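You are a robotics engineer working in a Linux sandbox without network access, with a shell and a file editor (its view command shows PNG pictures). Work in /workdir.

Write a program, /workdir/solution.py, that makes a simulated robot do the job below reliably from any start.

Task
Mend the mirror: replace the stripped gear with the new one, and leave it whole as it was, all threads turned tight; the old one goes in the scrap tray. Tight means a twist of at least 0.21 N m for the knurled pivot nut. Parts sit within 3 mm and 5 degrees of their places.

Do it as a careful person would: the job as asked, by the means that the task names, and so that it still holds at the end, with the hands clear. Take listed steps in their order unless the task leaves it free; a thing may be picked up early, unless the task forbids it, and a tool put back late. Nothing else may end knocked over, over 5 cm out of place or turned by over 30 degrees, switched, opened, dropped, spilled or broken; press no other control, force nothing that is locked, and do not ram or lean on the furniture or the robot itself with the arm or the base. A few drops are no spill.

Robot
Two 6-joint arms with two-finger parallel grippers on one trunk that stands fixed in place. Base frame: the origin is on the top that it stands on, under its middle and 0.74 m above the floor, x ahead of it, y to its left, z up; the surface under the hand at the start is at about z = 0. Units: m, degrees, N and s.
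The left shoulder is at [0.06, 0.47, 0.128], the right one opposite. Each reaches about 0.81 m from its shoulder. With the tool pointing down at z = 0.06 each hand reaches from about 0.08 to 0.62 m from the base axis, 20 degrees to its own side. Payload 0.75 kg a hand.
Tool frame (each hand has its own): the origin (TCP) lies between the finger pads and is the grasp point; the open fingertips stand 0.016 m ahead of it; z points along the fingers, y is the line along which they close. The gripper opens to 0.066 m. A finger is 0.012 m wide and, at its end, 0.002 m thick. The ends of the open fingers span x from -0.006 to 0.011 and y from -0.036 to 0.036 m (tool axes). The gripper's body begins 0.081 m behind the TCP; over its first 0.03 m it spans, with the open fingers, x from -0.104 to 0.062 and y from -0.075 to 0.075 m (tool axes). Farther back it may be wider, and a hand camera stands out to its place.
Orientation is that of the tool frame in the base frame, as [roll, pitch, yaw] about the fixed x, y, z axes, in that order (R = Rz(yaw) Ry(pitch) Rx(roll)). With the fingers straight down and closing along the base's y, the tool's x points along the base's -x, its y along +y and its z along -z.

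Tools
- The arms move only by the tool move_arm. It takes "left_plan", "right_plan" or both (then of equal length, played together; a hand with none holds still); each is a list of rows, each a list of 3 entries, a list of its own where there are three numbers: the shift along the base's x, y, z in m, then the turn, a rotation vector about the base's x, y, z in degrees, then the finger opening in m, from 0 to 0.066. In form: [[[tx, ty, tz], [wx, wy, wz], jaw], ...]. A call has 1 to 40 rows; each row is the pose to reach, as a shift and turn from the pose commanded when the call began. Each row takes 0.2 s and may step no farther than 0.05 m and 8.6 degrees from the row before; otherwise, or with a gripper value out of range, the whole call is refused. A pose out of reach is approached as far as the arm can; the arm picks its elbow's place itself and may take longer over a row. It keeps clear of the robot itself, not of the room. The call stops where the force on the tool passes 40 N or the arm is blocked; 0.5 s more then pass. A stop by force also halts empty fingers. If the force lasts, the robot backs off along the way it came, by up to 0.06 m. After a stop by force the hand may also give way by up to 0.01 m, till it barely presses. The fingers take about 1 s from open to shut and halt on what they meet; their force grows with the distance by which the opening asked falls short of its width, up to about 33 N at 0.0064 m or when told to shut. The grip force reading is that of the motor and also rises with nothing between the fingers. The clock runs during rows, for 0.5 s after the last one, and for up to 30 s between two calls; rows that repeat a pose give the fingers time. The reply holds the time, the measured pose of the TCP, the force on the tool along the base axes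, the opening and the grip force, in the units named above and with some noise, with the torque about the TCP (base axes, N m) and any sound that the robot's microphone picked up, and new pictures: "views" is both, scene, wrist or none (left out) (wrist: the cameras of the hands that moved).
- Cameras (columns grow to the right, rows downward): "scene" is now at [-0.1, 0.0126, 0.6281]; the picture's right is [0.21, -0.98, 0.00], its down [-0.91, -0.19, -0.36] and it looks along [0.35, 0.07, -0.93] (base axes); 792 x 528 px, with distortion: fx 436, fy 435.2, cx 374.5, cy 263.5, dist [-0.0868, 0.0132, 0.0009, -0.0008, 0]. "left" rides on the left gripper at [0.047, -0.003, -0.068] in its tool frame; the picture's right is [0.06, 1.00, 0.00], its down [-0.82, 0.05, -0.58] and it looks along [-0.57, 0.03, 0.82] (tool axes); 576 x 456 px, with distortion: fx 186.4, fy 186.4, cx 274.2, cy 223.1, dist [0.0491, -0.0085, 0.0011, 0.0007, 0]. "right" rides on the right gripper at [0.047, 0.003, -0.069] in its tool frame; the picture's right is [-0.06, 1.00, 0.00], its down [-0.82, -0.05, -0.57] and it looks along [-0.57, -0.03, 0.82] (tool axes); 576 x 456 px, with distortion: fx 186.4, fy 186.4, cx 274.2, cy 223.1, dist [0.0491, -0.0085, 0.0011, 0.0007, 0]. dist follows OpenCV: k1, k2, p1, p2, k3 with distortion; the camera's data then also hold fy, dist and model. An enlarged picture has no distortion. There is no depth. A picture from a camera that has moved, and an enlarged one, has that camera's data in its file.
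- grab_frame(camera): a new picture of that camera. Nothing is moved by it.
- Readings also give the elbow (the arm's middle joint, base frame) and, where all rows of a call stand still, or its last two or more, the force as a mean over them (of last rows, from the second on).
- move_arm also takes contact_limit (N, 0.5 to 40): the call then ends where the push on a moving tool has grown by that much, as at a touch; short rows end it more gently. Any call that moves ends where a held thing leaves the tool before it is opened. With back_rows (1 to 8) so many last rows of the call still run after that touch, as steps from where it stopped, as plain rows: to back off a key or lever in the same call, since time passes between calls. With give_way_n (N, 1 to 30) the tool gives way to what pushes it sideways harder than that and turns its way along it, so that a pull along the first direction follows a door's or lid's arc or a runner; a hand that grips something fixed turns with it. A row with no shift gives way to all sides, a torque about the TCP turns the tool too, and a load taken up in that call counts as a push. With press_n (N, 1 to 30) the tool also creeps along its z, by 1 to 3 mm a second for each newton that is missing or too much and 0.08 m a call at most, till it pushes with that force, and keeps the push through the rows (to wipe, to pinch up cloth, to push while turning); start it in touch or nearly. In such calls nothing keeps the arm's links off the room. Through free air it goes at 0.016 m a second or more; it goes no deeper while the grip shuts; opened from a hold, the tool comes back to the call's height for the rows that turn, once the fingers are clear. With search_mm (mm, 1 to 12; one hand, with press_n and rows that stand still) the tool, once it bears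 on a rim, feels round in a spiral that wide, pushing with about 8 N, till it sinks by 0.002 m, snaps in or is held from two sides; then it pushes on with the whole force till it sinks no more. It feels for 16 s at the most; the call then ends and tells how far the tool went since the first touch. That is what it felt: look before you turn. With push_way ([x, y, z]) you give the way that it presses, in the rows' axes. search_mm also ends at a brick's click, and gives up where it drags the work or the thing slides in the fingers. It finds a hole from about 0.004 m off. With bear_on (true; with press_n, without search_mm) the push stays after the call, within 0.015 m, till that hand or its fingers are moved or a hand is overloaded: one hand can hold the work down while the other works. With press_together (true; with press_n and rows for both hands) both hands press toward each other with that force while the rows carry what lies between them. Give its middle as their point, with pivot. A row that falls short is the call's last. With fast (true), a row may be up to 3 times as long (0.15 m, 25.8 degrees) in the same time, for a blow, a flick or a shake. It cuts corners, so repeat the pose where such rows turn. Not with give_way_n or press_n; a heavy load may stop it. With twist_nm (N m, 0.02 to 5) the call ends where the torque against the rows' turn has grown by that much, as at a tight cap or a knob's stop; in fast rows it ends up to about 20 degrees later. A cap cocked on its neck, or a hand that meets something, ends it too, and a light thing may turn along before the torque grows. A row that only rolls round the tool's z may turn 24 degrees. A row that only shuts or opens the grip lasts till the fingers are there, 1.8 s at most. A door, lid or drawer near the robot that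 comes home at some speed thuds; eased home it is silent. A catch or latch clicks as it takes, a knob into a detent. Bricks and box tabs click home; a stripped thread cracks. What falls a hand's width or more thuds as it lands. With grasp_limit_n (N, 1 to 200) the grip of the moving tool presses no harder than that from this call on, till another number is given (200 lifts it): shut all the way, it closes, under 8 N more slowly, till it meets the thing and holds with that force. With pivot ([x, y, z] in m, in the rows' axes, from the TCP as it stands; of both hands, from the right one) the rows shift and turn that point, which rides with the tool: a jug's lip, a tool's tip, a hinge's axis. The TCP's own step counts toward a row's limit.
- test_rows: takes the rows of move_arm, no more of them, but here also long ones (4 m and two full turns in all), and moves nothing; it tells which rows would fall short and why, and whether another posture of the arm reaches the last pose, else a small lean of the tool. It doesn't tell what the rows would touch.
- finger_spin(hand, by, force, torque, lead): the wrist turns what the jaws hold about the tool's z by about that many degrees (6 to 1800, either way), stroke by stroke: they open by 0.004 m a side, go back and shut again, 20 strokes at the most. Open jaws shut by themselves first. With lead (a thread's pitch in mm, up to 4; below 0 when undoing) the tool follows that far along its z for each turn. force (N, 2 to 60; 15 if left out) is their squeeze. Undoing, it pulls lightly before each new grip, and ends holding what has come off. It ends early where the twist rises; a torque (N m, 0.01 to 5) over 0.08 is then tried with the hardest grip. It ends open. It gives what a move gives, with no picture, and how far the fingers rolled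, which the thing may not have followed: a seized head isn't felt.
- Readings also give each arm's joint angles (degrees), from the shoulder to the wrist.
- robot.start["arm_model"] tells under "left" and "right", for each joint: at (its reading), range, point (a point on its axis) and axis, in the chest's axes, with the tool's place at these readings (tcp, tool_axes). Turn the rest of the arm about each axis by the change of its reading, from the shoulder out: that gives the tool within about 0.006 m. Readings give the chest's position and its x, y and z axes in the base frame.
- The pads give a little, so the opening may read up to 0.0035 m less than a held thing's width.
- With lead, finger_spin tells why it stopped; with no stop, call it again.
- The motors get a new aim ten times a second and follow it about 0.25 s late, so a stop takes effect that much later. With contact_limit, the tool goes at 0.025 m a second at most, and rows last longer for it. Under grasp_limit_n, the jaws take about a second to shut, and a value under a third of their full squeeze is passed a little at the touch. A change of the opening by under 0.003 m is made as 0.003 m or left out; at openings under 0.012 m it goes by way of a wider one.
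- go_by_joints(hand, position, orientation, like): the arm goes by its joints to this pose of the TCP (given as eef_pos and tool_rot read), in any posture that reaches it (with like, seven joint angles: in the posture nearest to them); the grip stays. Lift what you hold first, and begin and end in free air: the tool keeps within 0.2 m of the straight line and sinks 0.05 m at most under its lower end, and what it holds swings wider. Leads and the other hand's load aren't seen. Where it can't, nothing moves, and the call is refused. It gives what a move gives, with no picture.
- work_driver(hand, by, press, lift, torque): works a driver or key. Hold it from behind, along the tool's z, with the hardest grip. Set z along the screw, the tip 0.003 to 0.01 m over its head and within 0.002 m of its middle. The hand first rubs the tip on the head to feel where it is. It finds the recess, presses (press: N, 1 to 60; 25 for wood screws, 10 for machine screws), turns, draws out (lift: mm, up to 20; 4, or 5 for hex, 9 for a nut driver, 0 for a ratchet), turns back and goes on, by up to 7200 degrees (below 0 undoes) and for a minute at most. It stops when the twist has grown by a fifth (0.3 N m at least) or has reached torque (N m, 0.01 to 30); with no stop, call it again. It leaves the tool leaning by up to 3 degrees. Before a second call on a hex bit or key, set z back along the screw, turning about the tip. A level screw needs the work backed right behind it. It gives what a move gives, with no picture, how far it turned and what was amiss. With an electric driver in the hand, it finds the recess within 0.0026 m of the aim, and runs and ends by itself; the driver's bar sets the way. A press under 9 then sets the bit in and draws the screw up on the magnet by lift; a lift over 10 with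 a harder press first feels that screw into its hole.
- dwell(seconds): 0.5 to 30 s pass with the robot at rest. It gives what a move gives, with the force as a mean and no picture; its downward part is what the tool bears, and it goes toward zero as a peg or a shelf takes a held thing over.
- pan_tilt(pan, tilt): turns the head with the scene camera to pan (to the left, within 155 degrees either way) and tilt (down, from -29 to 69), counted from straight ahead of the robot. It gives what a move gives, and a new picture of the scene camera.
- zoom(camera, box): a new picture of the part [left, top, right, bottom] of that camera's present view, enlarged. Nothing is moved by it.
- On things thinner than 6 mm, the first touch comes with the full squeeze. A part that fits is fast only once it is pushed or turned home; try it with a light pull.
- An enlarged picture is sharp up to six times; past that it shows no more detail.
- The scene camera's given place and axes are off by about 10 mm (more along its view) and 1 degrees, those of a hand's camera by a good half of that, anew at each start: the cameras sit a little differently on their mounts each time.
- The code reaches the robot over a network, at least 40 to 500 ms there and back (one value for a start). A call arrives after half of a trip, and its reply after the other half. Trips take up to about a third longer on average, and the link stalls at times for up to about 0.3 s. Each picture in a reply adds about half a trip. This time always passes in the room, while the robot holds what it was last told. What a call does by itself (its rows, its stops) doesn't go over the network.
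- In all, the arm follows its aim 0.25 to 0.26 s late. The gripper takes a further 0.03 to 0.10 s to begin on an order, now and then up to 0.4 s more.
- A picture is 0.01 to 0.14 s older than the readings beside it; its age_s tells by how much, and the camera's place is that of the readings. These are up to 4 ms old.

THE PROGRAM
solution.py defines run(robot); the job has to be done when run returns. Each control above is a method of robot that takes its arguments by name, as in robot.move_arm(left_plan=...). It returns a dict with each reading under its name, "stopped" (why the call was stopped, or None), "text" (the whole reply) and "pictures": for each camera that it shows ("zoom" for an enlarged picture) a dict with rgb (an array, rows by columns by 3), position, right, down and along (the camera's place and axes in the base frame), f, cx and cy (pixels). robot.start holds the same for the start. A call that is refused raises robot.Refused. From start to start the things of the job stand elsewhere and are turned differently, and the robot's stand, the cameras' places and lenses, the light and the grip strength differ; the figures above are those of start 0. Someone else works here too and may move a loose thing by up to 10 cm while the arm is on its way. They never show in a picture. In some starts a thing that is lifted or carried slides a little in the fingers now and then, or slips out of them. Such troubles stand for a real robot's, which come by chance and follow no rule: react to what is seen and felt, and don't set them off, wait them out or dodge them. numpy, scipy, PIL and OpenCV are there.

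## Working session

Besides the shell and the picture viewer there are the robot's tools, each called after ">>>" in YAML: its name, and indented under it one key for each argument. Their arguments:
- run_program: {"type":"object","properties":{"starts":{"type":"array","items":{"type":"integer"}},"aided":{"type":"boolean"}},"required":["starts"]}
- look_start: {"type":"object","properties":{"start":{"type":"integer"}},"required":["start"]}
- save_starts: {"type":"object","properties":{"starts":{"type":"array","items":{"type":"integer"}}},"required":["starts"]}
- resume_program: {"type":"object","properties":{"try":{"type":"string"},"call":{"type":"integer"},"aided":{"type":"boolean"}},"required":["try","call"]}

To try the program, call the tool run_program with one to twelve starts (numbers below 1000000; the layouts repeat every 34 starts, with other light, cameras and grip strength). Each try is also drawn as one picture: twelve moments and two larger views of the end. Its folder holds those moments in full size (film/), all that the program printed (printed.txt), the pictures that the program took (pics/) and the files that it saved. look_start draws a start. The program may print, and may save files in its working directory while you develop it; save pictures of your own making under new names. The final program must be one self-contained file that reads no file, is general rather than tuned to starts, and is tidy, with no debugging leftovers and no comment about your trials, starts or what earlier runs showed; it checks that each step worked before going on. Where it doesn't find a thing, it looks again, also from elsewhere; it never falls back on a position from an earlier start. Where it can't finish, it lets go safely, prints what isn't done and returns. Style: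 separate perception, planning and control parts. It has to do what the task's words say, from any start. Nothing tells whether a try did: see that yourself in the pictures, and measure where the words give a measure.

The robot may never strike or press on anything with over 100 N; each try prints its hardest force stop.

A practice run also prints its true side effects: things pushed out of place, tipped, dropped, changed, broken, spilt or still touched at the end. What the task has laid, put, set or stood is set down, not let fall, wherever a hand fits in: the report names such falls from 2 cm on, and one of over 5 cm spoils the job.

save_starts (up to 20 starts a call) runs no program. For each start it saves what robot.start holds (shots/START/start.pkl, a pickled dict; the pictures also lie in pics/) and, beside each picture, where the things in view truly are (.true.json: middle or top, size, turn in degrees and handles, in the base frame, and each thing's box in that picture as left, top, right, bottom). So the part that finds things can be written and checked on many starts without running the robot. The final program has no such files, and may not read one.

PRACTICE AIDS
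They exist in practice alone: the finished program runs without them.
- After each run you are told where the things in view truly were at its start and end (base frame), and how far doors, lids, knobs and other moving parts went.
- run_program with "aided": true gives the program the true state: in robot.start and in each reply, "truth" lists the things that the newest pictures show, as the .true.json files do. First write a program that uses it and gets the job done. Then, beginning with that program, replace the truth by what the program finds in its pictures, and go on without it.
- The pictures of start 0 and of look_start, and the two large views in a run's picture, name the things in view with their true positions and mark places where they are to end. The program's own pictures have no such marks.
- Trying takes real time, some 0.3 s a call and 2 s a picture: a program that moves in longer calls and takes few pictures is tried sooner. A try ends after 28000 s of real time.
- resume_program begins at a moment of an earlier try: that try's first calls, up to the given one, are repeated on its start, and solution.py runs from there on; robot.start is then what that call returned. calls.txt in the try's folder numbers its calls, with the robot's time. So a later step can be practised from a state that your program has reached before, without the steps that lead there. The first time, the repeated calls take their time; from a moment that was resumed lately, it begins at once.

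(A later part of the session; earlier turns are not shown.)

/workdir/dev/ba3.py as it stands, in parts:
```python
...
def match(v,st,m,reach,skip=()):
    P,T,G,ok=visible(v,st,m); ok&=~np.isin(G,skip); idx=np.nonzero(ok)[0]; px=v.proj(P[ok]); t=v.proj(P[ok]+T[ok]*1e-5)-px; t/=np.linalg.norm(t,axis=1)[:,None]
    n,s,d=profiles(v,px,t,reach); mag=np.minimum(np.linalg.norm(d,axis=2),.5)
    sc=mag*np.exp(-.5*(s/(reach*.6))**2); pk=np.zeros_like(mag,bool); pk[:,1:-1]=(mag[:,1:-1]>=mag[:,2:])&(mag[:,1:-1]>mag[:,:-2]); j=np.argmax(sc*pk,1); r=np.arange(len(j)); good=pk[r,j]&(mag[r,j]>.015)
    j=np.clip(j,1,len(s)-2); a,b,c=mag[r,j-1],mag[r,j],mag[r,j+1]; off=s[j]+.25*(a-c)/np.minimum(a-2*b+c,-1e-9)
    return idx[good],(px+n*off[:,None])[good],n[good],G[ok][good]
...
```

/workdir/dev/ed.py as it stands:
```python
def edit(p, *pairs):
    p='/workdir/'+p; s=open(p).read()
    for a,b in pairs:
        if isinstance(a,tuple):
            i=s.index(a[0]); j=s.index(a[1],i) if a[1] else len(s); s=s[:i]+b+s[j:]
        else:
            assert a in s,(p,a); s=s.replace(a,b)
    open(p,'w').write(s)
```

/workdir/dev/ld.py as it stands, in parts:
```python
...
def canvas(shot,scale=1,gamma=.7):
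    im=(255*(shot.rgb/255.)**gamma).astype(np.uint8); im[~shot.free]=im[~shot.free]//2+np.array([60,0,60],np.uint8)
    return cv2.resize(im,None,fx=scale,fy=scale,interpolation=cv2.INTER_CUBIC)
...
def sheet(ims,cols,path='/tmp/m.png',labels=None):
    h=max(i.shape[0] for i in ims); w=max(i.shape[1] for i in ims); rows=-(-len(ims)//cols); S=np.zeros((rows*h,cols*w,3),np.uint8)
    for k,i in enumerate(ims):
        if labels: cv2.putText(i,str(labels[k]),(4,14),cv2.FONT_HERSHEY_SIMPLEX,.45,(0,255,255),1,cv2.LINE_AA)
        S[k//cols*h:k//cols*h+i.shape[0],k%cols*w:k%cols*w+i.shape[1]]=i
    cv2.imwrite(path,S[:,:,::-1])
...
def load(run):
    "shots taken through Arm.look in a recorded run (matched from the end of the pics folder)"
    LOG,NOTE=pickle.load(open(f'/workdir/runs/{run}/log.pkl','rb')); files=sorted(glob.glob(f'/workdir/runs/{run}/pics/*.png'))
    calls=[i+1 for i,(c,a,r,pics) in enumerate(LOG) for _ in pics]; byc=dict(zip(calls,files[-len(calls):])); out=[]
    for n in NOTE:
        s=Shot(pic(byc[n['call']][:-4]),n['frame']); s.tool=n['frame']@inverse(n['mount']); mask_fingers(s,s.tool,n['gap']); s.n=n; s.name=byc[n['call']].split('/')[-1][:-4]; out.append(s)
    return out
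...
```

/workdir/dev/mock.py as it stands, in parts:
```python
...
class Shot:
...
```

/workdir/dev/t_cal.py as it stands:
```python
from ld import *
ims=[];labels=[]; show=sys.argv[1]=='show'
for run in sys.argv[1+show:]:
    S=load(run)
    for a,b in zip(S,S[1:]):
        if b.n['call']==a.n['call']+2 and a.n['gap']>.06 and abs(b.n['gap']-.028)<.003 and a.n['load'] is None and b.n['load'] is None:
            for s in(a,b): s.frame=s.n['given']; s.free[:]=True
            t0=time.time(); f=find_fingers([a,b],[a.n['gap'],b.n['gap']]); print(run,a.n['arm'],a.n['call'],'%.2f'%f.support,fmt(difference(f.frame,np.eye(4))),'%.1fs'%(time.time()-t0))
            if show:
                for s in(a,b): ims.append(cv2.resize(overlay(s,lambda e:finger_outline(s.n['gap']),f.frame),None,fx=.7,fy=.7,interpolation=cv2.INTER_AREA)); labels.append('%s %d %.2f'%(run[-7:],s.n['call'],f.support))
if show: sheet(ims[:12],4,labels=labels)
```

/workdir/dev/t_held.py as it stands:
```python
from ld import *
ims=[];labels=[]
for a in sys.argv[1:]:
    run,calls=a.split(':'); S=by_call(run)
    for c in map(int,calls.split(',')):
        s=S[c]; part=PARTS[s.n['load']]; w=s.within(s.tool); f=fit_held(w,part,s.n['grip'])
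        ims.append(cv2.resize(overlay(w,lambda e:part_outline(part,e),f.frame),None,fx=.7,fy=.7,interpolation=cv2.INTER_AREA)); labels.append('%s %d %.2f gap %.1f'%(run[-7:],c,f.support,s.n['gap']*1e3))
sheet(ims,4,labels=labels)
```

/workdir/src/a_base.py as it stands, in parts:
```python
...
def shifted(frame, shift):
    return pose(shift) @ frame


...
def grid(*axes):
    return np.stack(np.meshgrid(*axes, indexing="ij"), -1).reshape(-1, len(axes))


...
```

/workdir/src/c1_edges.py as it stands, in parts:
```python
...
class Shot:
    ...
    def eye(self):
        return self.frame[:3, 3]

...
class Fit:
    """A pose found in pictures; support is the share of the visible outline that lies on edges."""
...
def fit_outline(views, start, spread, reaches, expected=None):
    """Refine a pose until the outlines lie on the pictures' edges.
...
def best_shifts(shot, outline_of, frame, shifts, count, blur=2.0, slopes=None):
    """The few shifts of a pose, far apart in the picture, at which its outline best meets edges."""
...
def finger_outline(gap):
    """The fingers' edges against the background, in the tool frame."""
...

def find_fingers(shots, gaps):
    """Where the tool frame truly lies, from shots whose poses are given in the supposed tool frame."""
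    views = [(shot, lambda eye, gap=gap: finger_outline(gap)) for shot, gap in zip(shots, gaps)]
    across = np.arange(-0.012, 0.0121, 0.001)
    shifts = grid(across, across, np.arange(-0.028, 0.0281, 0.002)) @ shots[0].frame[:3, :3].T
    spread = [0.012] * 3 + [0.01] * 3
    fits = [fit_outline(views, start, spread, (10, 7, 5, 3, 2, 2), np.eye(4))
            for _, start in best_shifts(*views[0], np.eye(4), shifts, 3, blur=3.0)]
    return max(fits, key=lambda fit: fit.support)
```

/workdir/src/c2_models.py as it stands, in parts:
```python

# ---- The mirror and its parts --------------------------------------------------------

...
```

```bash
cd /workdir && cat runs/025_start5/notes.txt | grep -v -E "feel|stroke" | cut -c1-150 | head -130
```

```text
== look over the bench call 2 t 0.0
[3] spot mirror [0.83, 0.16]
[3] spot board [0.44, 0.74]
[3] spot tray 0.9664
[11] find mirror right 0.91/279 [0.2 0.7 1.8] deg [-14.6 -13.7  -1.2] mm
[11] offsets [-0.5, 0.3, -0.6, -0.7, 0.2, 0.6]
[13] sight post  0.90/240 [ 0.  -0.1  0.1] deg [0.  1.6 0.4] mm
[13] offsets [-0.6, 0.4, -0.6, -0.7, 0.2, 0.5]
[14] spot tray 0.9662
[15] search new gear 0.95/144 [0.9 0.  8.8] deg [-1.3  0.9  1.9] mm [ 0.1454 -0.3524  0.    ]
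== take off the drive cover call 15 t 24.4
[17] sight post  0.91/237 [ 0.  0. -0.] deg [ 0.  -0.2 -0.1] mm
[17] on post drive cover 1.2323 -0.0000
[21] SOUND pop
[22] load drive cover 0.99/164 [ 0.3  0.4 -0. ] deg [-0.9  1.  -0.8] mm
[23] spot tray 0.9662
[25] load drive cover 0.98/165 [ 0.2  0.  -0. ] deg [ 0.3 -0.1  0.4] mm
[32] rest drive cover 0.0012
== take off the pivot nut call 35 t 56.6
[38] sight post  0.85/566 [-0.4  0.  -0.1] deg [-0.9  0.6  1.7] mm
[38] on post pivot nut 1.1818 0.7000
[74] pull 0.0013 -23.5000
[81] pull 0.0003 -20.7000
[88] pull 0.0047 -7.3000
[90] load pivot nut 0.69/159 [ 0.2  0.2 -0. ] deg [-1.5 -0.5 -1.2] mm
[91] spot tray 0.9661
[93] load pivot nut 0.28/181 [ 0.  -7.4  0.1] deg [-5.1  0.7  7.9] mm
[100] rest pivot nut 0.0012
== take off the pivot spring call 103 t 177.4
[106] sight post  0.81/589 [-0.  0.  0.] deg [0.  0.2 0.1] mm
[106] on post pivot spring 1.0769 -0.6000
[111] load pivot spring 0.57/136 [ 0.4 -0.3  0. ] deg [-4.5  0.4  8.9] mm
[112] spot tray 0.9659
[114] load pivot spring 0.69/125 [ 0.1 -1.3  0. ] deg [ 2.1  0.4 -7.2] mm
[121] rest pivot spring 0.0005
== take off the thrust ring call 124 t 208.0
[127] sight post  0.84/613 [ 0. -0.  0.] deg [-0.2 -0.1  0.1] mm
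[127] on post thrust ring 1.2073 0.8000
[132] load thrust ring 0.40/170 [ 0.1 -2.7  0.1] deg [-1.3  0.8 -0.2] mm
[133] spot tray 0.9660
[135] load thrust ring 0.77/166 [ 0.  -0.6  0. ] deg [-0.1  0.8 -0.3] mm
[142] rest thrust ring 0.0011
== take off the stripped gear call 145 t 240.9
[148] sight post  0.82/612 [0.  0.1 0. ] deg [ 0.2  0.  -0.2] mm
[148] on post stripped gear 1.0930 0.7000
[153] load stripped gear 0.83/126 [ 0.2  0.  -4.4] deg [-1.   1.  -0.5] mm
[154] spot tray 0.9661
[156] load stripped gear 0.82/126 [-0.2  0.2  0. ] deg [ 1.5 -1.1  0.2] mm
[164] rest stripped gear 0.0012
== put on the new gear call 167 t 280.8
[170] find new gear 0.99/144 [-0.8  0.   0.3] deg [-4.4  1.1  1.2] mm
[172] find new gear 0.97/144 [-0.8  0.4  0.5] deg [-0.5  1.3  0.4] mm
[177] load new gear 0.95/128 [0.2 0.7 0. ] deg [-0.8  0.6 -0.1] mm
[179] load new gear 0.96/128 [ 0.1 -0.5 -0.1] deg [-1.2  0.3 -0.3] mm
[179] square [ 0.5 -0.4  0. ] deg [-0.1 -1.4  0.5] mm
[209] fed -0.1000 17.7000 [ 0.6 -0.4  0. ] deg [-0.  1.  0.] mm
[215] sight post  0.83/611 [-0.  -0.1 -0.1] deg [ 0.3 -0.   0.3] mm
[215] on post new gear 1.3509 0.1000
== put on the thrust ring call 215 t 340.7
[217] find thrust ring 0.93/193 [ 0.2 -0.2 -0. ] deg [-0.4 -1.6  2. ] mm
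[219] find thrust ring 0.79/192 [ 0.1 -0.2 -0. ] deg [ 0.   1.2 -0.6] mm
[225] load thrust ring 0.73/166 [ 0.1  0.2 -0. ] deg [-0.2  0.4 -0. ] mm
[227] load thrust ring 0.46/171 [ 0.7 -1.6  0.4] deg [-2.   0.7  1.5] mm
[227] square [-0.2 -0.2 -0. ] deg [ 0.9 -0.3 -0.5] mm
[251] fed 0.4000 17.9000 [ 0.4 -0.1  0.1] deg [0.1 0.  0. ] mm
[257] sight post  0.82/611 [0. 0. 0.] deg [-0.2  0.3 -0.2] mm
[257] on post thrust ring 1.2716 0.8000
== put on the pivot spring call 257 t 395.6
[259] find pivot spring 0.96/150 [ 0.7 -0.1 -0. ] deg [ 1.4 -1.1  0.7] mm
[261] find pivot spring 0.85/150 [0.6 0.3 0. ] deg [-1.   0.8  0.2] mm
[266] load pivot spring 0.68/118 [ 0.1 -1.3  0.1] deg [-0.9  0.9  0.2] mm
[268] load pivot spring 0.74/117 [ 0.4 -0.6  0.2] deg [ 0.2  0.2 -0.8] mm
[268] square [ 0.5  2.1 -0. ] deg [ 0.1 -1.4 -0.9] mm
[288] fed 0.2000 14.3000 [ 0.4 -0.   0.2] deg [-0.   0.9  0. ] mm
[294] sight post  0.80/596 [-0.1 -0.  -0. ] deg [-0.2 -0.3  0. ] mm
[294] on post pivot spring 0.9692 -1.8000
== put on the pivot nut call 294 t 440.0
[296] find pivot nut 0.81/198 [-0.7  0.1 -0. ] deg [-2.7 -4.8  1.4] mm
[298] find pivot nut 0.77/198 [-0.9  0.2  0. ] deg [-0.2  1.7 -0. ] mm
[305] load pivot nut 0.73/151 [ 0.2  0.4 -0. ] deg [-0.3 -0.9  0. ] mm
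[307] load pivot nut 0.34/182 [-0.  -9.1 -0.1] deg [-7.8  0.8  6.3] mm
[307] square [ 0.4 -0.3  0. ] deg [-0.5  0.7 -0.6] mm
[313] fed 5.1000 18.4000 [ 0.7 -0.3 -0.3] deg [ 0.2  0.8 -0. ] mm
[322] fed 3.9000 15.1000 [ 0.4 -0.3  0.2] deg [ 2.5  0.7 -0. ] mm
[326] fed 5.3000 16.2000 [ 0.6 -0.3 -0.2] deg [-1.9  1.4 -0. ] mm
[334] fed 4.9000 15.2000 [ 0.7 -0.2 -0. ] deg [ 2.  3. -0.] mm
[342] fed -0.1000 19.8000 [ 0.8 -0.6 -0.1] deg [ 1.6 -1.  -0. ] mm
[350] run 0.1259 0.0600 0.0010
[354] run 0.1249 0.0500 0.0006
[359] run 0.1238 0.0900 0.0007
[363] run 0.1227 0.0900 0.0003
[368] run 0.1217 0.0500 0.0017
[373] run 0.1206 0.0800 0.0004
[378] run 0.1195 0.0900 0.0010
[383] run 0.1193 0.0800 0.0002
[384] run 0.1191 0.0800 0.0004
[385] run 0.1189 0.0600 0.0006
[386] run 0.1187 0.1100 0.0007
[387] run 0.1184 0.0900 0.0006
[392] run 0.1182 0.0400 0.0000
[393] run 0.1180 0.1200 0.0001
[394] run 0.1178 0.0600 0.0001
[395] run 0.1176 0.0800 0.0000
[396] run 0.1174 0.0300 0.0000
[401] run 0.1172 0.0400 0.0005
[402] run 0.1169 0.2100 0.0010
[406] tighten 0.1600 0.0000 0.0600
[407] tighten 0.2300 0.0000 0.0600
[412] tighten 0.1600 0.2225 0.0600
[413] tighten 0.2200 0.2225 0.0600
[414] tighten 0.2200 0.2225 0.0600
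[415] tighten 0.1800 0.2225 0.0600
[416] tighten 0.0700 0.2225 0.0600
[417] tighten 0.2100 0.2225 0.0600
[422] tighten 0.2000 0.2225 0.0600
[427] tighten 0.1900 0.2300 0.0600
[432] tighten 0.2600 0.3050 0.0600
[437] sight post  0.81/582 [0. 0. 0.] deg [ 0.  -0.1 -0.1] mm
[437] on post pivot nut 1.1756 0.6000
== put on the drive cover call 437 t 657.9
[439] find drive cover 0.99/192 [-0.2  0.5 -0. ] deg [ 0.3 -0.7  1.3] mm
[441] find drive cover 1.00/192 [-0.2  0.1 -0. ] deg [0.  0.6 0. ] mm
[446] load drive cover 0.99/166 [ 0.6  0.2 -0.2] deg [-0.2  0.8 -0.3] mm
[448] load drive cover 0.98/166 [-0.3  0.   0. ] deg [0.  0.1 0.1] mm
[448] square [ 0.2 -0.2  0. ] deg [-0.3 -1.1  0.2] mm
[457] SOUND snap
[457] fed -0.9000 16.2000 [ 0.3 -0.1  0.1] deg [ 0.3 -0.7  0. ] mm
[462] sight post  0.89/237 [ 0.5 -0.1  0.1] deg [ 0.9 -0.5 -1.6] mm
[462] on post drive cover 1.1667 0.0000
== lay the stripped gear in the scrap tray call 462 t 695.5
```

```bash
cd /workdir && grep -h "load " runs/025_*/notes.txt runs/026_*/notes.txt | python3 -c "
import sys,re,collections,numpy as np
D=collections.defaultdict(list)
for l in sys.stdin:
    m=re.match(r'\[\d+\] load (.*) (\d\.\d\d)/',l)
    if m: D[m[1]].append(float(m[2]))
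for k,v in D.items(): print(k,len(v),np.percentile(v,[5,25,50,75]).round(2),'<.5:',np.mean(np.array(v)<.5).round(2))
"; cd dev && python3 t_held.py 025_start5:90,93,305,307,132,135,225,227,111,114,266,268
```

```text
drive cover 77 [0.91 0.96 0.99 1.  ] <.5: 0.0
pivot nut 50 [0.29 0.6  0.65 0.69] <.5: 0.18
pivot spring 51 [0.51 0.62 0.71 0.76] <.5: 0.04
thrust ring 54 [0.36 0.65 0.72 0.75] <.5: 0.13
stripped gear 58 [0.6  0.75 0.78 0.81] <.5: 0.05
new gear 33 [0.8  0.89 0.94 0.96] <.5: 0.03
```

View /tmp/m.png

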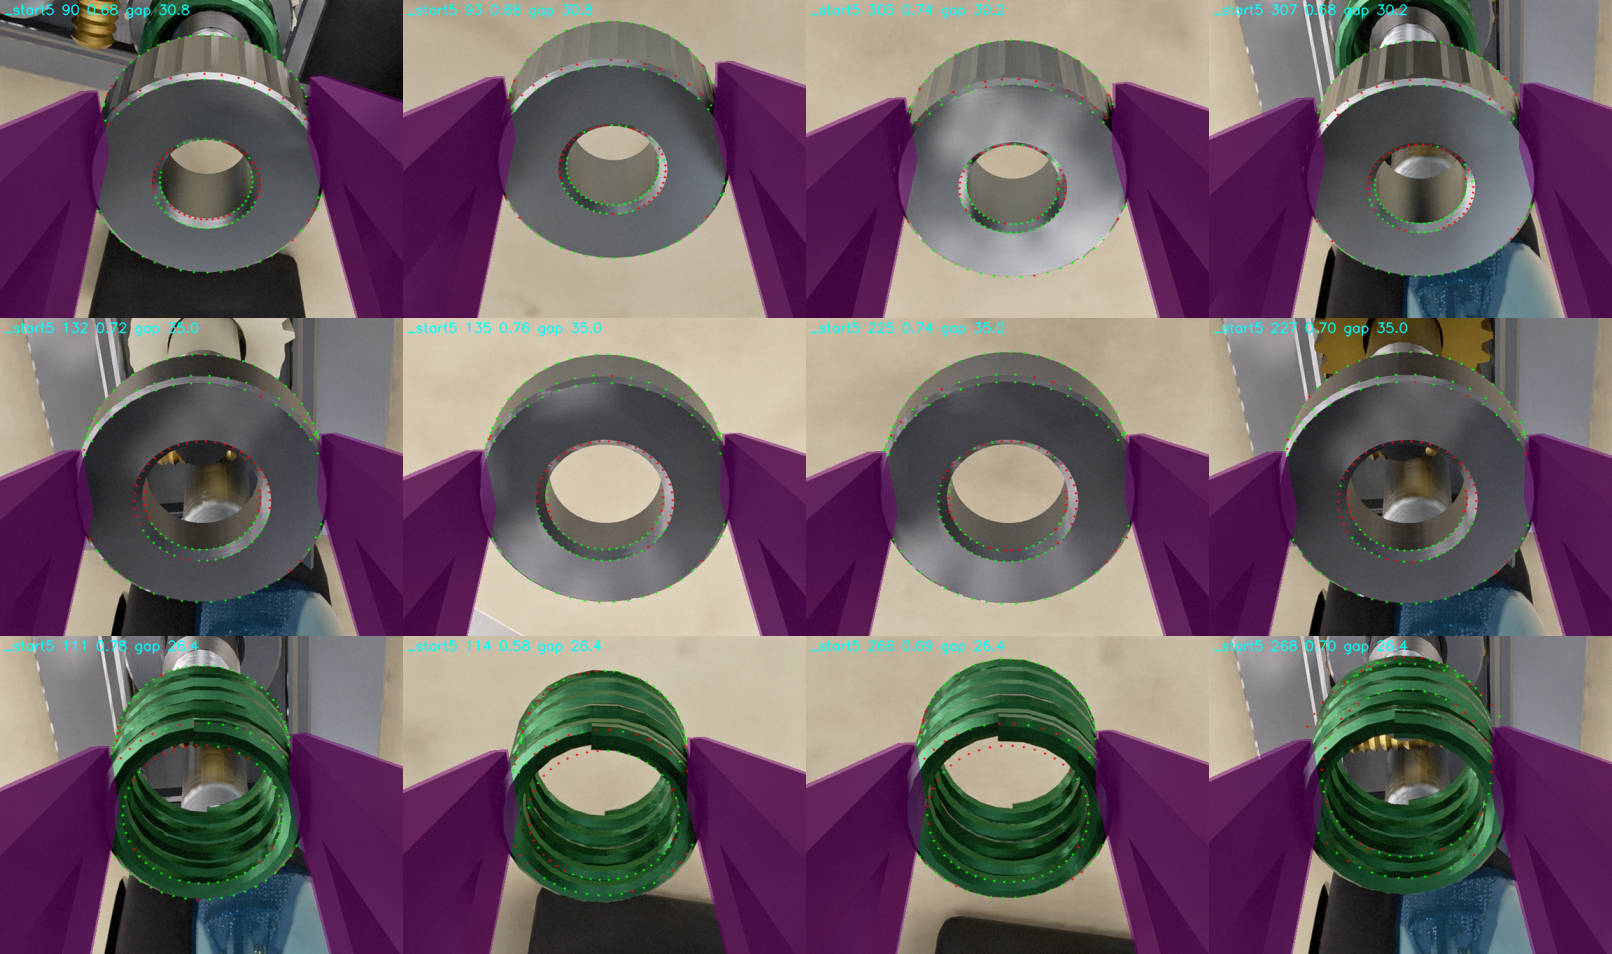

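```bash
cd /workdir && grep -h "load " runs/026_*/notes.txt | python3 -c "
import sys,re,collections,numpy as np
D=collections.defaultdict(list)
for l in sys.stdin:
    m=re.match(r'\[\d+\] load (.*) (\d\.\d\d)/',l)
    if m: D[m[1]].append(float(m[2]))
for k,v in D.items(): print(k,len(v),np.percentile(v,[0,5,25,50,75]).round(2),'<.5:',np.mean(np.array(v)<.5).round(2))
"; grep "load " runs/026_*/notes.txt | grep -E " 0\.[0-5][0-9]/" | cut -c1-140; cd dev; python3 t_cal.py x $(cd ../runs; ls -d 025_* 026_*) 2>&1 | tail -45
```

```text
drive cover 37 [0.88 0.91 0.94 0.99 1.  ] <.5: 0.0
pivot spring 11 [0.46 0.48 0.57 0.69 0.76] <.5: 0.09
thrust ring 14 [0.49 0.5  0.54 0.72 0.75] <.5: 0.07
stripped gear 15 [0.47 0.67 0.78 0.79 0.8 ] <.5: 0.07
new gear 11 [0.83 0.86 0.92 0.94 0.97] <.5: 0.0
pivot nut 9 [0.55 0.57 0.62 0.66 0.69] <.5: 0.0
runs/026_start34/notes.txt:[124] load pivot spring 0.51/120 [ -0.3 -16.   -0.7] deg [-1.6  0.1 -1.4] mm
runs/026_start39/notes.txt:[223] load stripped gear 0.47/131 [-0.   0.3 -2.7] deg [-4.6 -0.4  4.1] mm
runs/026_start40/notes.txt:[128] load pivot spring 0.46/133 [-0.1 -9.7 -0.3] deg [-4.6  0.2  7.1] mm
runs/026_start40/notes.txt:[176] load thrust ring 0.52/170 [ 0.4 -1.6  0.2] deg [-2.  -0.1  1.8] mm
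runs/026_start40/notes.txt:[192] load thrust ring 0.50/171 [ 0.2 -1.3  0.1] deg [-2.1 -0.1  1.4] mm
runs/026_start40/notes.txt:[195] load thrust ring 0.49/171 [-0.   0.1 -0. ] deg [-0.1  0.   0.3] mm
runs/026_start44/notes.txt:[96] load pivot nut 0.55/159 [-0.2  0.2  0. ] deg [ 0.7 -0.1 -1.3] mm
runs/026_start46/notes.txt:[129] load pivot spring 0.53/114 [ 0. -3.  0.] deg [-1.4  0.2 -0.4] mm
runs/026_start50/notes.txt:[173] load thrust ring 0.52/163 [ 0.2  0.5 -0. ] deg [-1.7  0.   0.4] mm
runs/026_start50/notes.txt:[176] load thrust ring 0.58/161 [ 0.  -1.3  0. ] deg [ 0.2  0.  -0.3] mm
Traceback (most recent call last):
  File "/workdir/dev/t_cal.py", line 4, in <module>
    S=load(run)
  File "/workdir/dev/ld.py", line 24, in load
    LOG,NOTE=pickle.load(open(f'/workdir/runs/{run}/log.pkl','rb')); files=sorted(glob.glob(f'/workdir/runs/{run}/pics/*.png'))
                         ~~~~^^^^^^^^^^^^^^^^^^^^^^^^^^^^^^^^^^^^^
FileNotFoundError: [Errno 2] No such file or directory: '/workdir/runs/x/log.pkl'
```

```bash
cd /workdir/dev; python3 t_held.py 026_start34:124 026_start39:223 026_start40:128,176,192,195 026_start44:96 026_start46:129 026_start50:173,176 026_start52:176,173 2>&1 | tail -3 || true; python3 t_held.py 026_start34:124 026_start39:223 026_start40:128,176,192,195 026_start44:96 026_start46:129 026_start50:173,176; python3 t_cal.py $(cd ../runs; ls -d 025_* 026_*) 2>&1 | tail -45
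```

```text
    s=S[c]; part=PARTS[s.n['load']]; w=s.within(s.tool); f=fit_held(w,part,s.n['grip'])
                 ~~~~~^^^^^^^^^^^^^
KeyError: None
025_start1 left 8 0.74 [-0.19  0.    0.03] deg [-1.1 -0.6 -0.7] mm 0.4s
025_start1 right 468 0.89 [ 0.34  0.72 -0.2 ] deg [ 6.  -2.2 -3.7] mm 0.3s
025_start11 right 8 0.93 [-0.21  0.01 -0.63] deg [ 2.9  0.4 -1.1] mm 0.3s
025_start13 left 8 0.88 [-0.46 -0.11  0.29] deg [1.8 3.5 6.3] mm 0.3s
025_start13 right 437 0.89 [ 0.16 -0.17 -0.  ] deg [2.3 1.1 2.1] mm 0.3s
025_start15 left 8 0.86 [0.11 0.16 0.1 ] deg [-1.6 -3.7 -4. ] mm 0.3s
025_start15 right 474 0.74 [-0.66 -0.27 -0.22] deg [-0.5 -0.2 -0.8] mm 0.3s
025_start2 left 8 0.94 [ 0.58 -0.44  0.15] deg [-5.1  0.5  7. ] mm 0.3s
025_start2 right 521 0.73 [-0.18  0.8  -0.45] deg [12.4  1.3 -5.9] mm 0.3s
025_start3 left 8 0.79 [ 0.23 -0.3   0.37] deg [ 2.9 -2.  -7. ] mm 0.3s
025_start3 right 465 0.88 [-0.34  0.09 -0.27] deg [-6.  -1.9  8.7] mm 0.3s
025_start4 left 8 0.76 [ 0.18 -0.15 -0.66] deg [ 1.5  4.2 -3.6] mm 0.3s
025_start4 right 452 0.91 [-0.09 -0.17 -0.11] deg [-5.1  2.4  7.3] mm 0.3s
025_start5 right 8 0.94 [ 0.14  0.35 -0.55] deg [ 0.7 -0.9  1.9] mm 0.3s
025_start5 left 465 0.81 [0.5  0.01 0.05] deg [-0.3 -0.8  3.3] mm 0.3s
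025_start6 right 8 0.94 [-0.84  0.35  0.1 ] deg [-0.4  4.5  4. ] mm 0.3s
025_start6 left 587 0.45 [0.61 0.25 0.75] deg [10.8 -2.5 -5.7] mm 0.3s
025_start6 left 593 0.82 [ 0.25  0.43 -0.07] deg [ 8.  -0.3  1.2] mm 0.3s
025_start7 left 8 0.77 [ 0.59  0.35 -0.03] deg [2.5 1.3 1. ] mm 0.3s
025_start7 right 485 0.88 [-0.23 -0.24  0.5 ] deg [-4.9  0.5 -0.2] mm 0.3s
025_start9 left 8 0.90 [-0.02 -0.02  0.43] deg [-0.5  0.7  5.8] mm 0.3s
025_start9 right 490 0.88 [ 0.08 -0.21 -0.22] deg [-5.3 -0.4 -1.2] mm 0.3s
026_start34 left 8 0.78 [-0.38  0.32  0.21] deg [ 3.2  4.4 -3.7] mm 0.3s
026_start34 right 143 0.92 [-0.53 -0.17 -0.48] deg [ 2.8 -7.1 -4.2] mm 0.3s
026_start35 left 8 0.84 [0.15 0.27 0.15] deg [-10.6  -7.9   8.2] mm 0.3s
026_start36 left 8 0.97 [0.01 0.11 0.32] deg [-4.1 -3.4 -2.6] mm 0.3s
026_start36 right 122 0.75 [ 0.42 -0.08  0.13] deg [ 3.9  3.3 -4.4] mm 0.3s
026_start39 right 8 0.93 [-0.48 -0.13  0.09] deg [-5.1 -5.8  1.1] mm 0.3s
026_start39 left 128 0.87 [ 0.5   0.67 -0.09] deg [-2.4  1.4 13.9] mm 0.3s
026_start40 right 8 0.88 [-0.47  0.29 -0.31] deg [ 7.   2.4 -6.6] mm 0.3s
026_start40 left 147 0.80 [ 0.58 -0.21 -0.22] deg [-6.4  0.2  2.3] mm 0.3s
026_start44 right 8 0.97 [ 0.55  0.53 -0.27] deg [ 10.3   0.5 -13.5] mm 0.3s
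026_start45 right 8 0.92 [-0.45  0.7  -0.51] deg [3.5 4.3 0.6] mm 0.3s
026_start45 left 120 0.81 [ 0.23  0.27 -0.32] deg [-3.3  0.2  6.4] mm 0.3s
026_start46 left 8 0.94 [0.45 0.03 0.14] deg [-4.7  3.4  0.4] mm 0.3s
026_start46 right 203 0.97 [-0.49  0.36 -0.31] deg [ 2.1 -3.  -1.9] mm 0.3s
026_start50 right 8 0.94 [ 0.08  0.42 -0.92] deg [-9.8  0.1  2.2] mm 0.3s
026_start50 left 132 0.84 [-0.35  0.71 -0.31] deg [-4.1  1.2  5.1] mm 0.3s
026_start51 right 8 0.92 [-0.35  0.52  0.93] deg [-3.3 -0.4  3. ] mm 0.3s
026_start51 left 146 0.83 [ 0.66  0.06 -0.06] deg [ 8.2 -2.6 -8.2] mm 0.3s
026_start52 left 8 0.50 [0.62 0.4  0.25] deg [ 5.1  0.9 -1.7] mm 0.3s
026_start52 left 14 0.50 [0.61 0.38 0.3 ] deg [ 5.1  1.  -1.6] mm 0.3s
026_start52 left 151 0.66 [0.68 0.6  0.26] deg [5.8 0.9 2. ] mm 0.3s
026_start53 right 8 0.95 [-0.12 -0.22 -0.16] deg [ 0.2 -4.1 12.6] mm 0.3s
026_start53 left 146 0.87 [ 0.63  0.12 -0.43] deg [ 3.6 -3.6 -5.4] mm 0.3s
```

View /tmp/m.png

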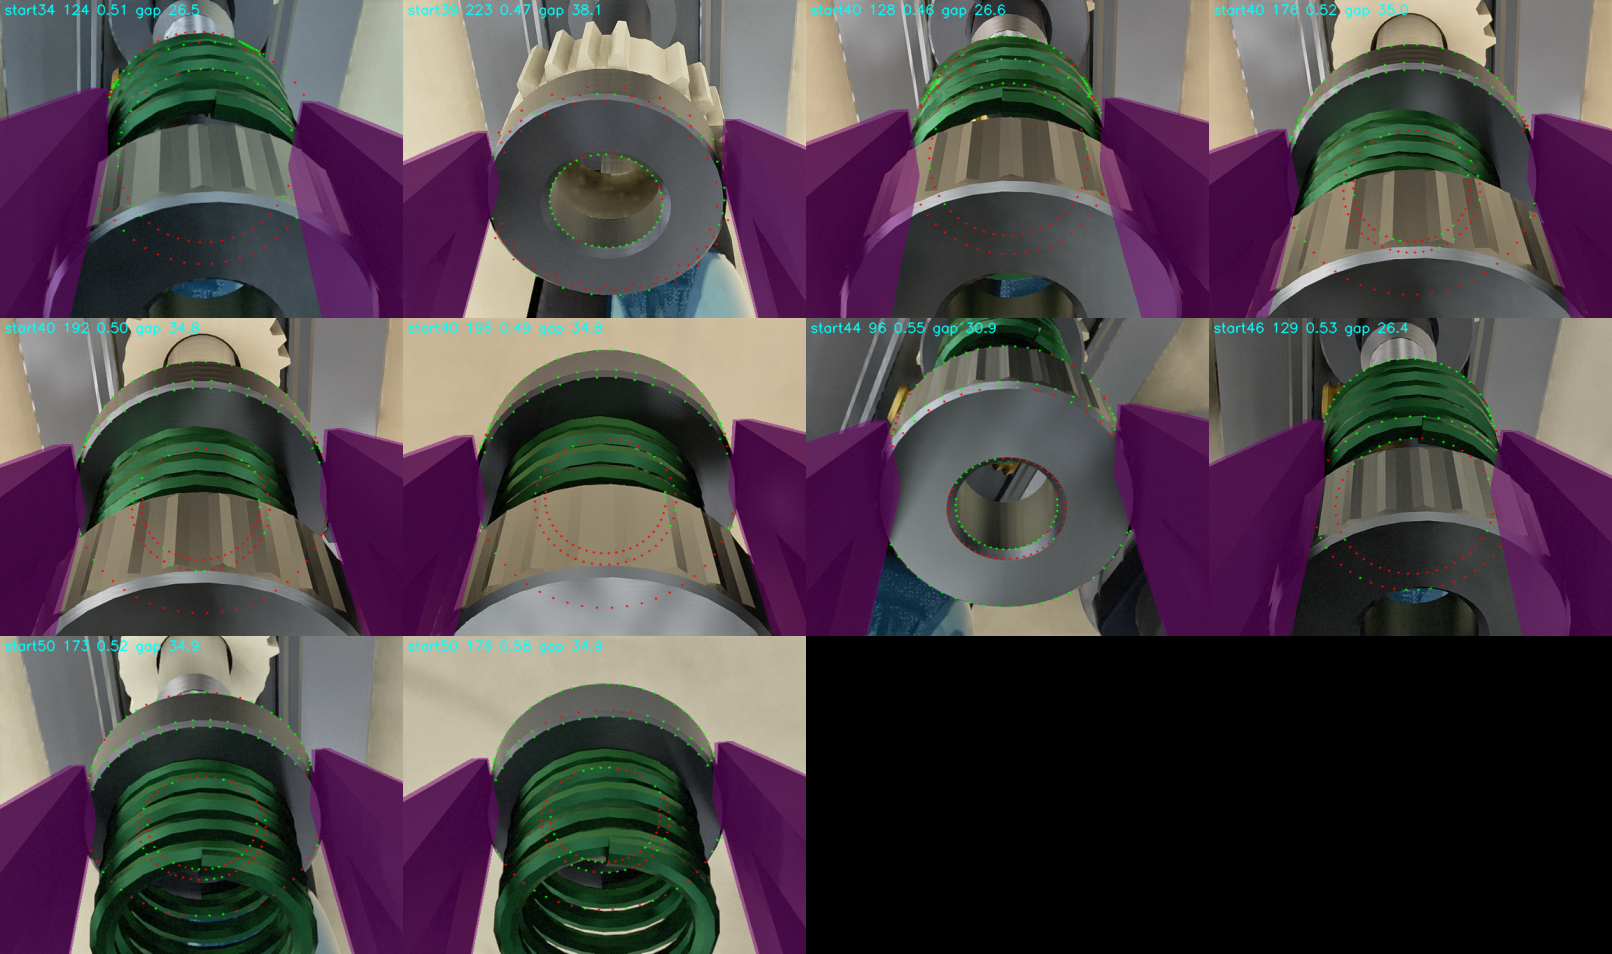

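```bash
cd /workdir/dev; python3 t_cal.py show 026_start52 025_start6 2>&1 | tail -8
```

```text
026_start52 left 8 0.50 [0.62 0.4  0.25] deg [ 5.1  0.9 -1.7] mm 0.4s
026_start52 left 14 0.50 [0.61 0.38 0.3 ] deg [ 5.1  1.  -1.6] mm 0.3s
026_start52 left 151 0.66 [0.68 0.6  0.26] deg [5.8 0.9 2. ] mm 0.3s
025_start6 right 8 0.94 [-0.84  0.35  0.1 ] deg [-0.4  4.5  4. ] mm 0.3s
025_start6 left 587 0.45 [0.61 0.25 0.75] deg [10.8 -2.5 -5.7] mm 0.3s
025_start6 left 593 0.82 [ 0.25  0.43 -0.07] deg [ 8.  -0.3  1.2] mm 0.3s
```

View /tmp/m.png

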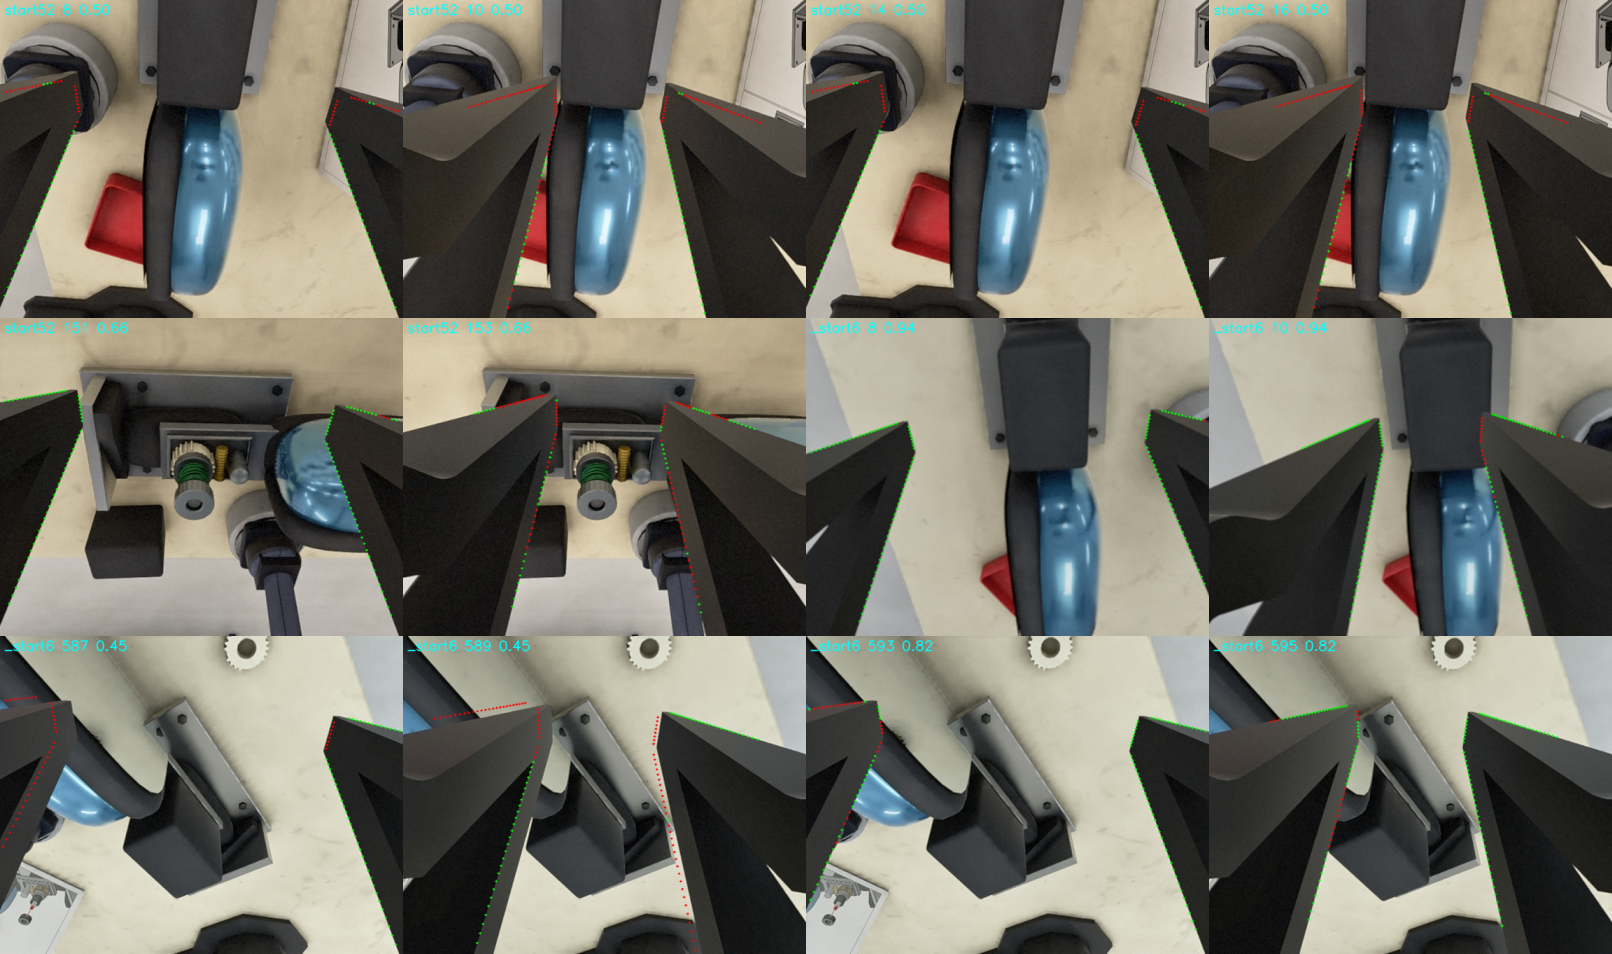

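```bash
cd /workdir/dev; python3 - <<'E'
from ed import edit
edit('src/c2_models.py',(('def find_fingers','# ---- The mirror and its parts'),'''def find_fingers(shots, gaps):
    """Where the tool frame truly lies, from shots whose poses are given in the supposed tool frame."""
    views = [(shot, lambda eye, gap=gap: finger_outline(gap)) for shot, gap in zip(shots, gaps)]
    across = np.arange(-0.016, 0.0161, 0.001)
    shifts = grid(across, across, np.arange(-0.028, 0.0281, 0.002)) @ shots[0].frame[:3, :3].T
    starts = [start for view in views for _, start in best_shifts(*view, np.eye(4), shifts, 4, blur=3.0)]
    best = Fit(np.eye(4), 0.0, 0)
    for _ in range(3):
        fits = [fit_outline(views, start, [0.012] * 3 + [0.01] * 3, (14, 10, 7, 5, 3, 2, 2), np.eye(4))
                for start in starts]
        best = max([best, *fits], key=lambda fit: fit.support)
        starts = [shifted(best.frame, step) for step in 0.003 * np.vstack([np.eye(3), -np.eye(3)])]
    return best


'''))
E
python3 t_cal.py $(cd ../runs; ls -d 025_* 026_*) 2>&1 | awk '{print $1,$2,$3,$4,$NF}' | column -c 200; python3 t_cal.py 026_start52 025_start6
cat > t_cal2.py <<'E'
from ld import *
ims=[];labels=[]
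for k in range(20):
    st=pickle.load(open(f'/workdir/shots/{k}/start.pkl','rb'))
    for h in('left','right'):
        s=Shot(st['pictures'][h]); ims.append(cv2.resize(canvas(s),None,fx=.35,fy=.35,interpolation=cv2.INTER_AREA)); labels.append('%d %s'%(k,h[0]))
sheet(ims,8,labels=labels)
E
python3 t_cal2.py
```

```text
026_start52 left 8 0.50 [0.62 0.4  0.25] deg [ 5.1  0.9 -1.7] mm 0.3s
026_start52 left 14 0.50 [0.61 0.38 0.3 ] deg [ 5.1  1.  -1.6] mm 0.3s
026_start52 left 151 0.66 [0.68 0.6  0.26] deg [5.8 0.9 2. ] mm 0.3s
025_start6 right 8 0.94 [-0.84  0.35  0.1 ] deg [-0.4  4.5  4. ] mm 0.4s
025_start6 left 587 0.45 [0.61 0.25 0.75] deg [10.8 -2.5 -5.7] mm 0.3s
025_start6 left 593 0.82 [ 0.25  0.43 -0.07] deg [ 8.  -0.3  1.2] mm 0.3sTraceback (most recent call last):
  File "<stdin>", line 2, in <module>
  File "/workdir/dev/ed.py", line 5, in edit
    i=s.index(a[0]); j=s.index(a[1],i) if a[1] else len(s); s=s[:i]+b+s[j:]
ValueError: substring not found
bash: column: command not found
```

View /tmp/m.png

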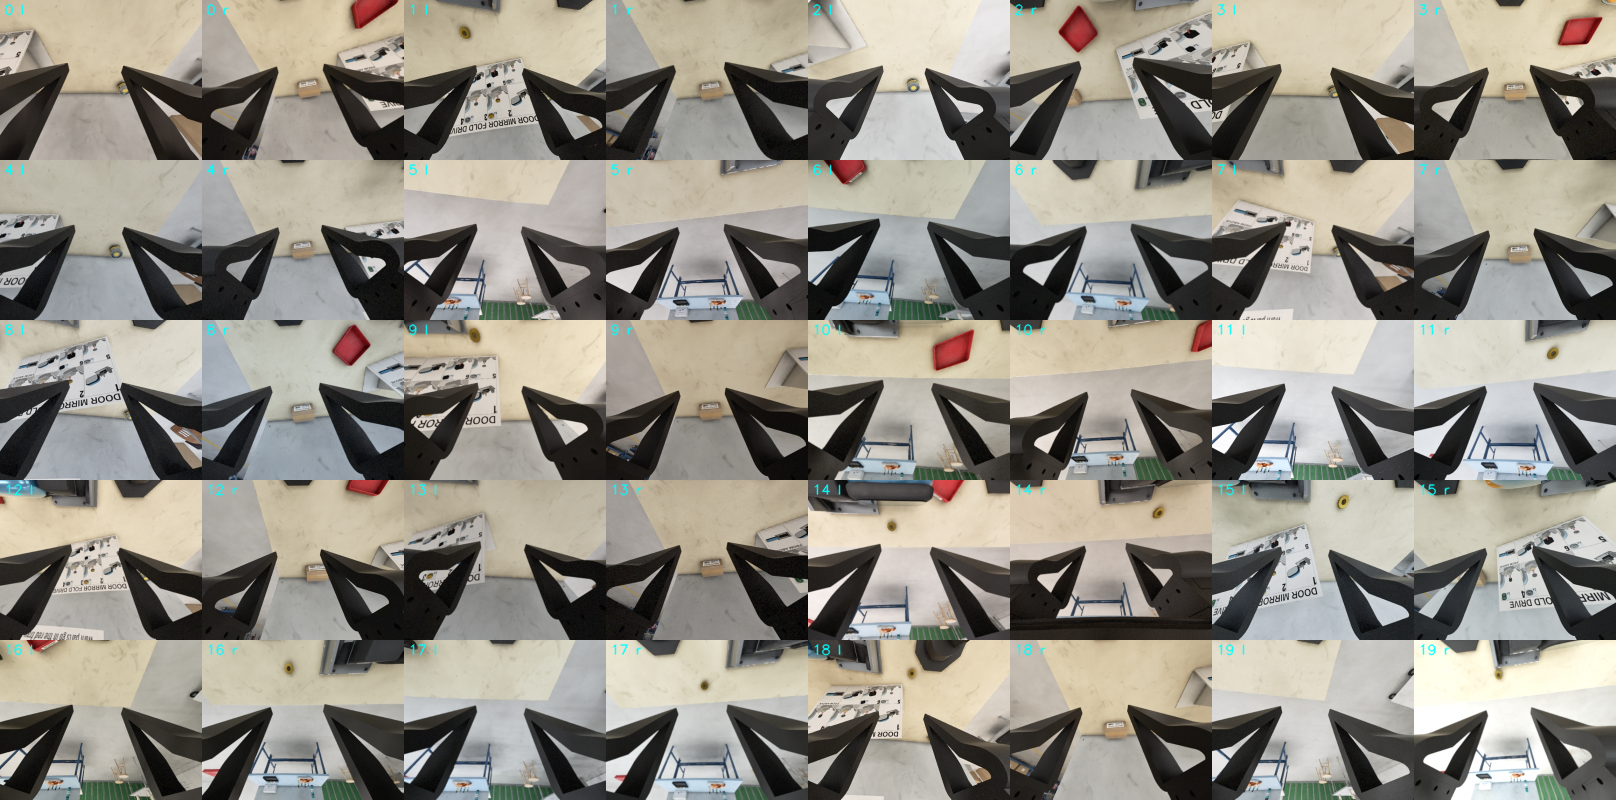

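```bash
cd /workdir/dev; grep -n "def find_fingers" ../src/*; python3 - <<'E'
from ed import edit
edit('src/c1_edges.py',(('def find_fingers',None),'''def find_fingers(shots, gaps):
    """Where the tool frame truly lies, from shots whose poses are given in the supposed tool frame."""
    views = [(shot, lambda eye, gap=gap: finger_outline(gap)) for shot, gap in zip(shots, gaps)]
    across = np.arange(-0.016, 0.0161, 0.001)
    shifts = grid(across, across, np.arange(-0.028, 0.0281, 0.002)) @ shots[0].frame[:3, :3].T
    starts = [start for view in views for _, start in best_shifts(*view, np.eye(4), shifts, 4, blur=3.0)]
    best = Fit(np.eye(4), 0.0, 0)
    for _ in range(3):
        fits = [fit_outline(views, start, [0.012] * 3 + [0.01] * 3, (14, 10, 7, 5, 3, 2, 2), np.eye(4))
                for start in starts]
        best = max([best, *fits], key=lambda fit: fit.support)
        starts = [shifted(best.frame, step) for step in 0.003 * np.vstack([np.eye(3), -np.eye(3)])]
    return best
'''))
E
python3 t_cal.py $(cd ../runs; ls -d 025_* 026_*) 2>&1 | awk '{printf "%s %s %s %s | ", substr($1,5),substr($2,1,1),$3,$4} END{print $NF}'; python3 t_cal.py 026_start52 025_start6
```

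```text
../src/c1_edges.py:230:def find_fingers(shots, gaps):
start1 l 8 0.74 | start1 r 468 0.89 | start11 r 8 0.93 | start13 l 8 0.88 | start13 r 437 0.89 | start15 l 8 0.86 | start15 r 474 0.74 | start2 l 8 0.94 | start2 r 521 0.73 | start3 l 8 0.79 | start3 r 465 0.88 | start4 l 8 0.76 | start4 r 452 0.91 | start5 r 8 0.94 | start5 l 465 0.82 | start6 r 8 0.94 | start6 l 587 0.82 | start6 l 593 0.82 | start7 l 8 0.77 | start7 r 485 0.88 | start9 l 8 0.90 | start9 r 490 0.88 | start34 l 8 0.78 | start34 r 143 0.92 | start35 l 8 0.84 | start36 l 8 0.97 | start36 r 122 0.75 | start39 r 8 0.93 | start39 l 128 0.87 | start40 r 8 0.88 | start40 l 147 0.80 | start44 r 8 0.97 | start45 r 8 0.92 | start45 l 120 0.82 | start46 l 8 0.94 | start46 r 203 0.97 | start50 r 8 0.94 | start50 l 132 0.84 | start51 r 8 0.92 | start51 l 146 0.83 | start52 l 8 0.79 | start52 l 14 0.78 | start52 l 151 0.66 | start53 r 8 0.95 | start53 l 146 0.87 | 1.1s
026_start52 left 8 0.79 [0.59 0.56 0.2 ] deg [5.7 0.9 2. ] mm 1.4s
026_start52 left 14 0.78 [0.6  0.58 0.2 ] deg [5.7 0.9 2. ] mm 1.4s
026_start52 left 151 0.66 [0.68 0.6  0.26] deg [5.8 0.9 2. ] mm 1.2s
025_start6 right 8 0.94 [-0.84  0.35  0.1 ] deg [-0.4  4.5  4. ] mm 1.4s
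025_start6 left 587 0.82 [ 0.24  0.43 -0.06] deg [ 8.  -0.3  1.3] mm 1.2s
025_start6 left 593 0.82 [ 0.25  0.44 -0.07] deg [ 8.  -0.3  1.3] mm 1.3s
```

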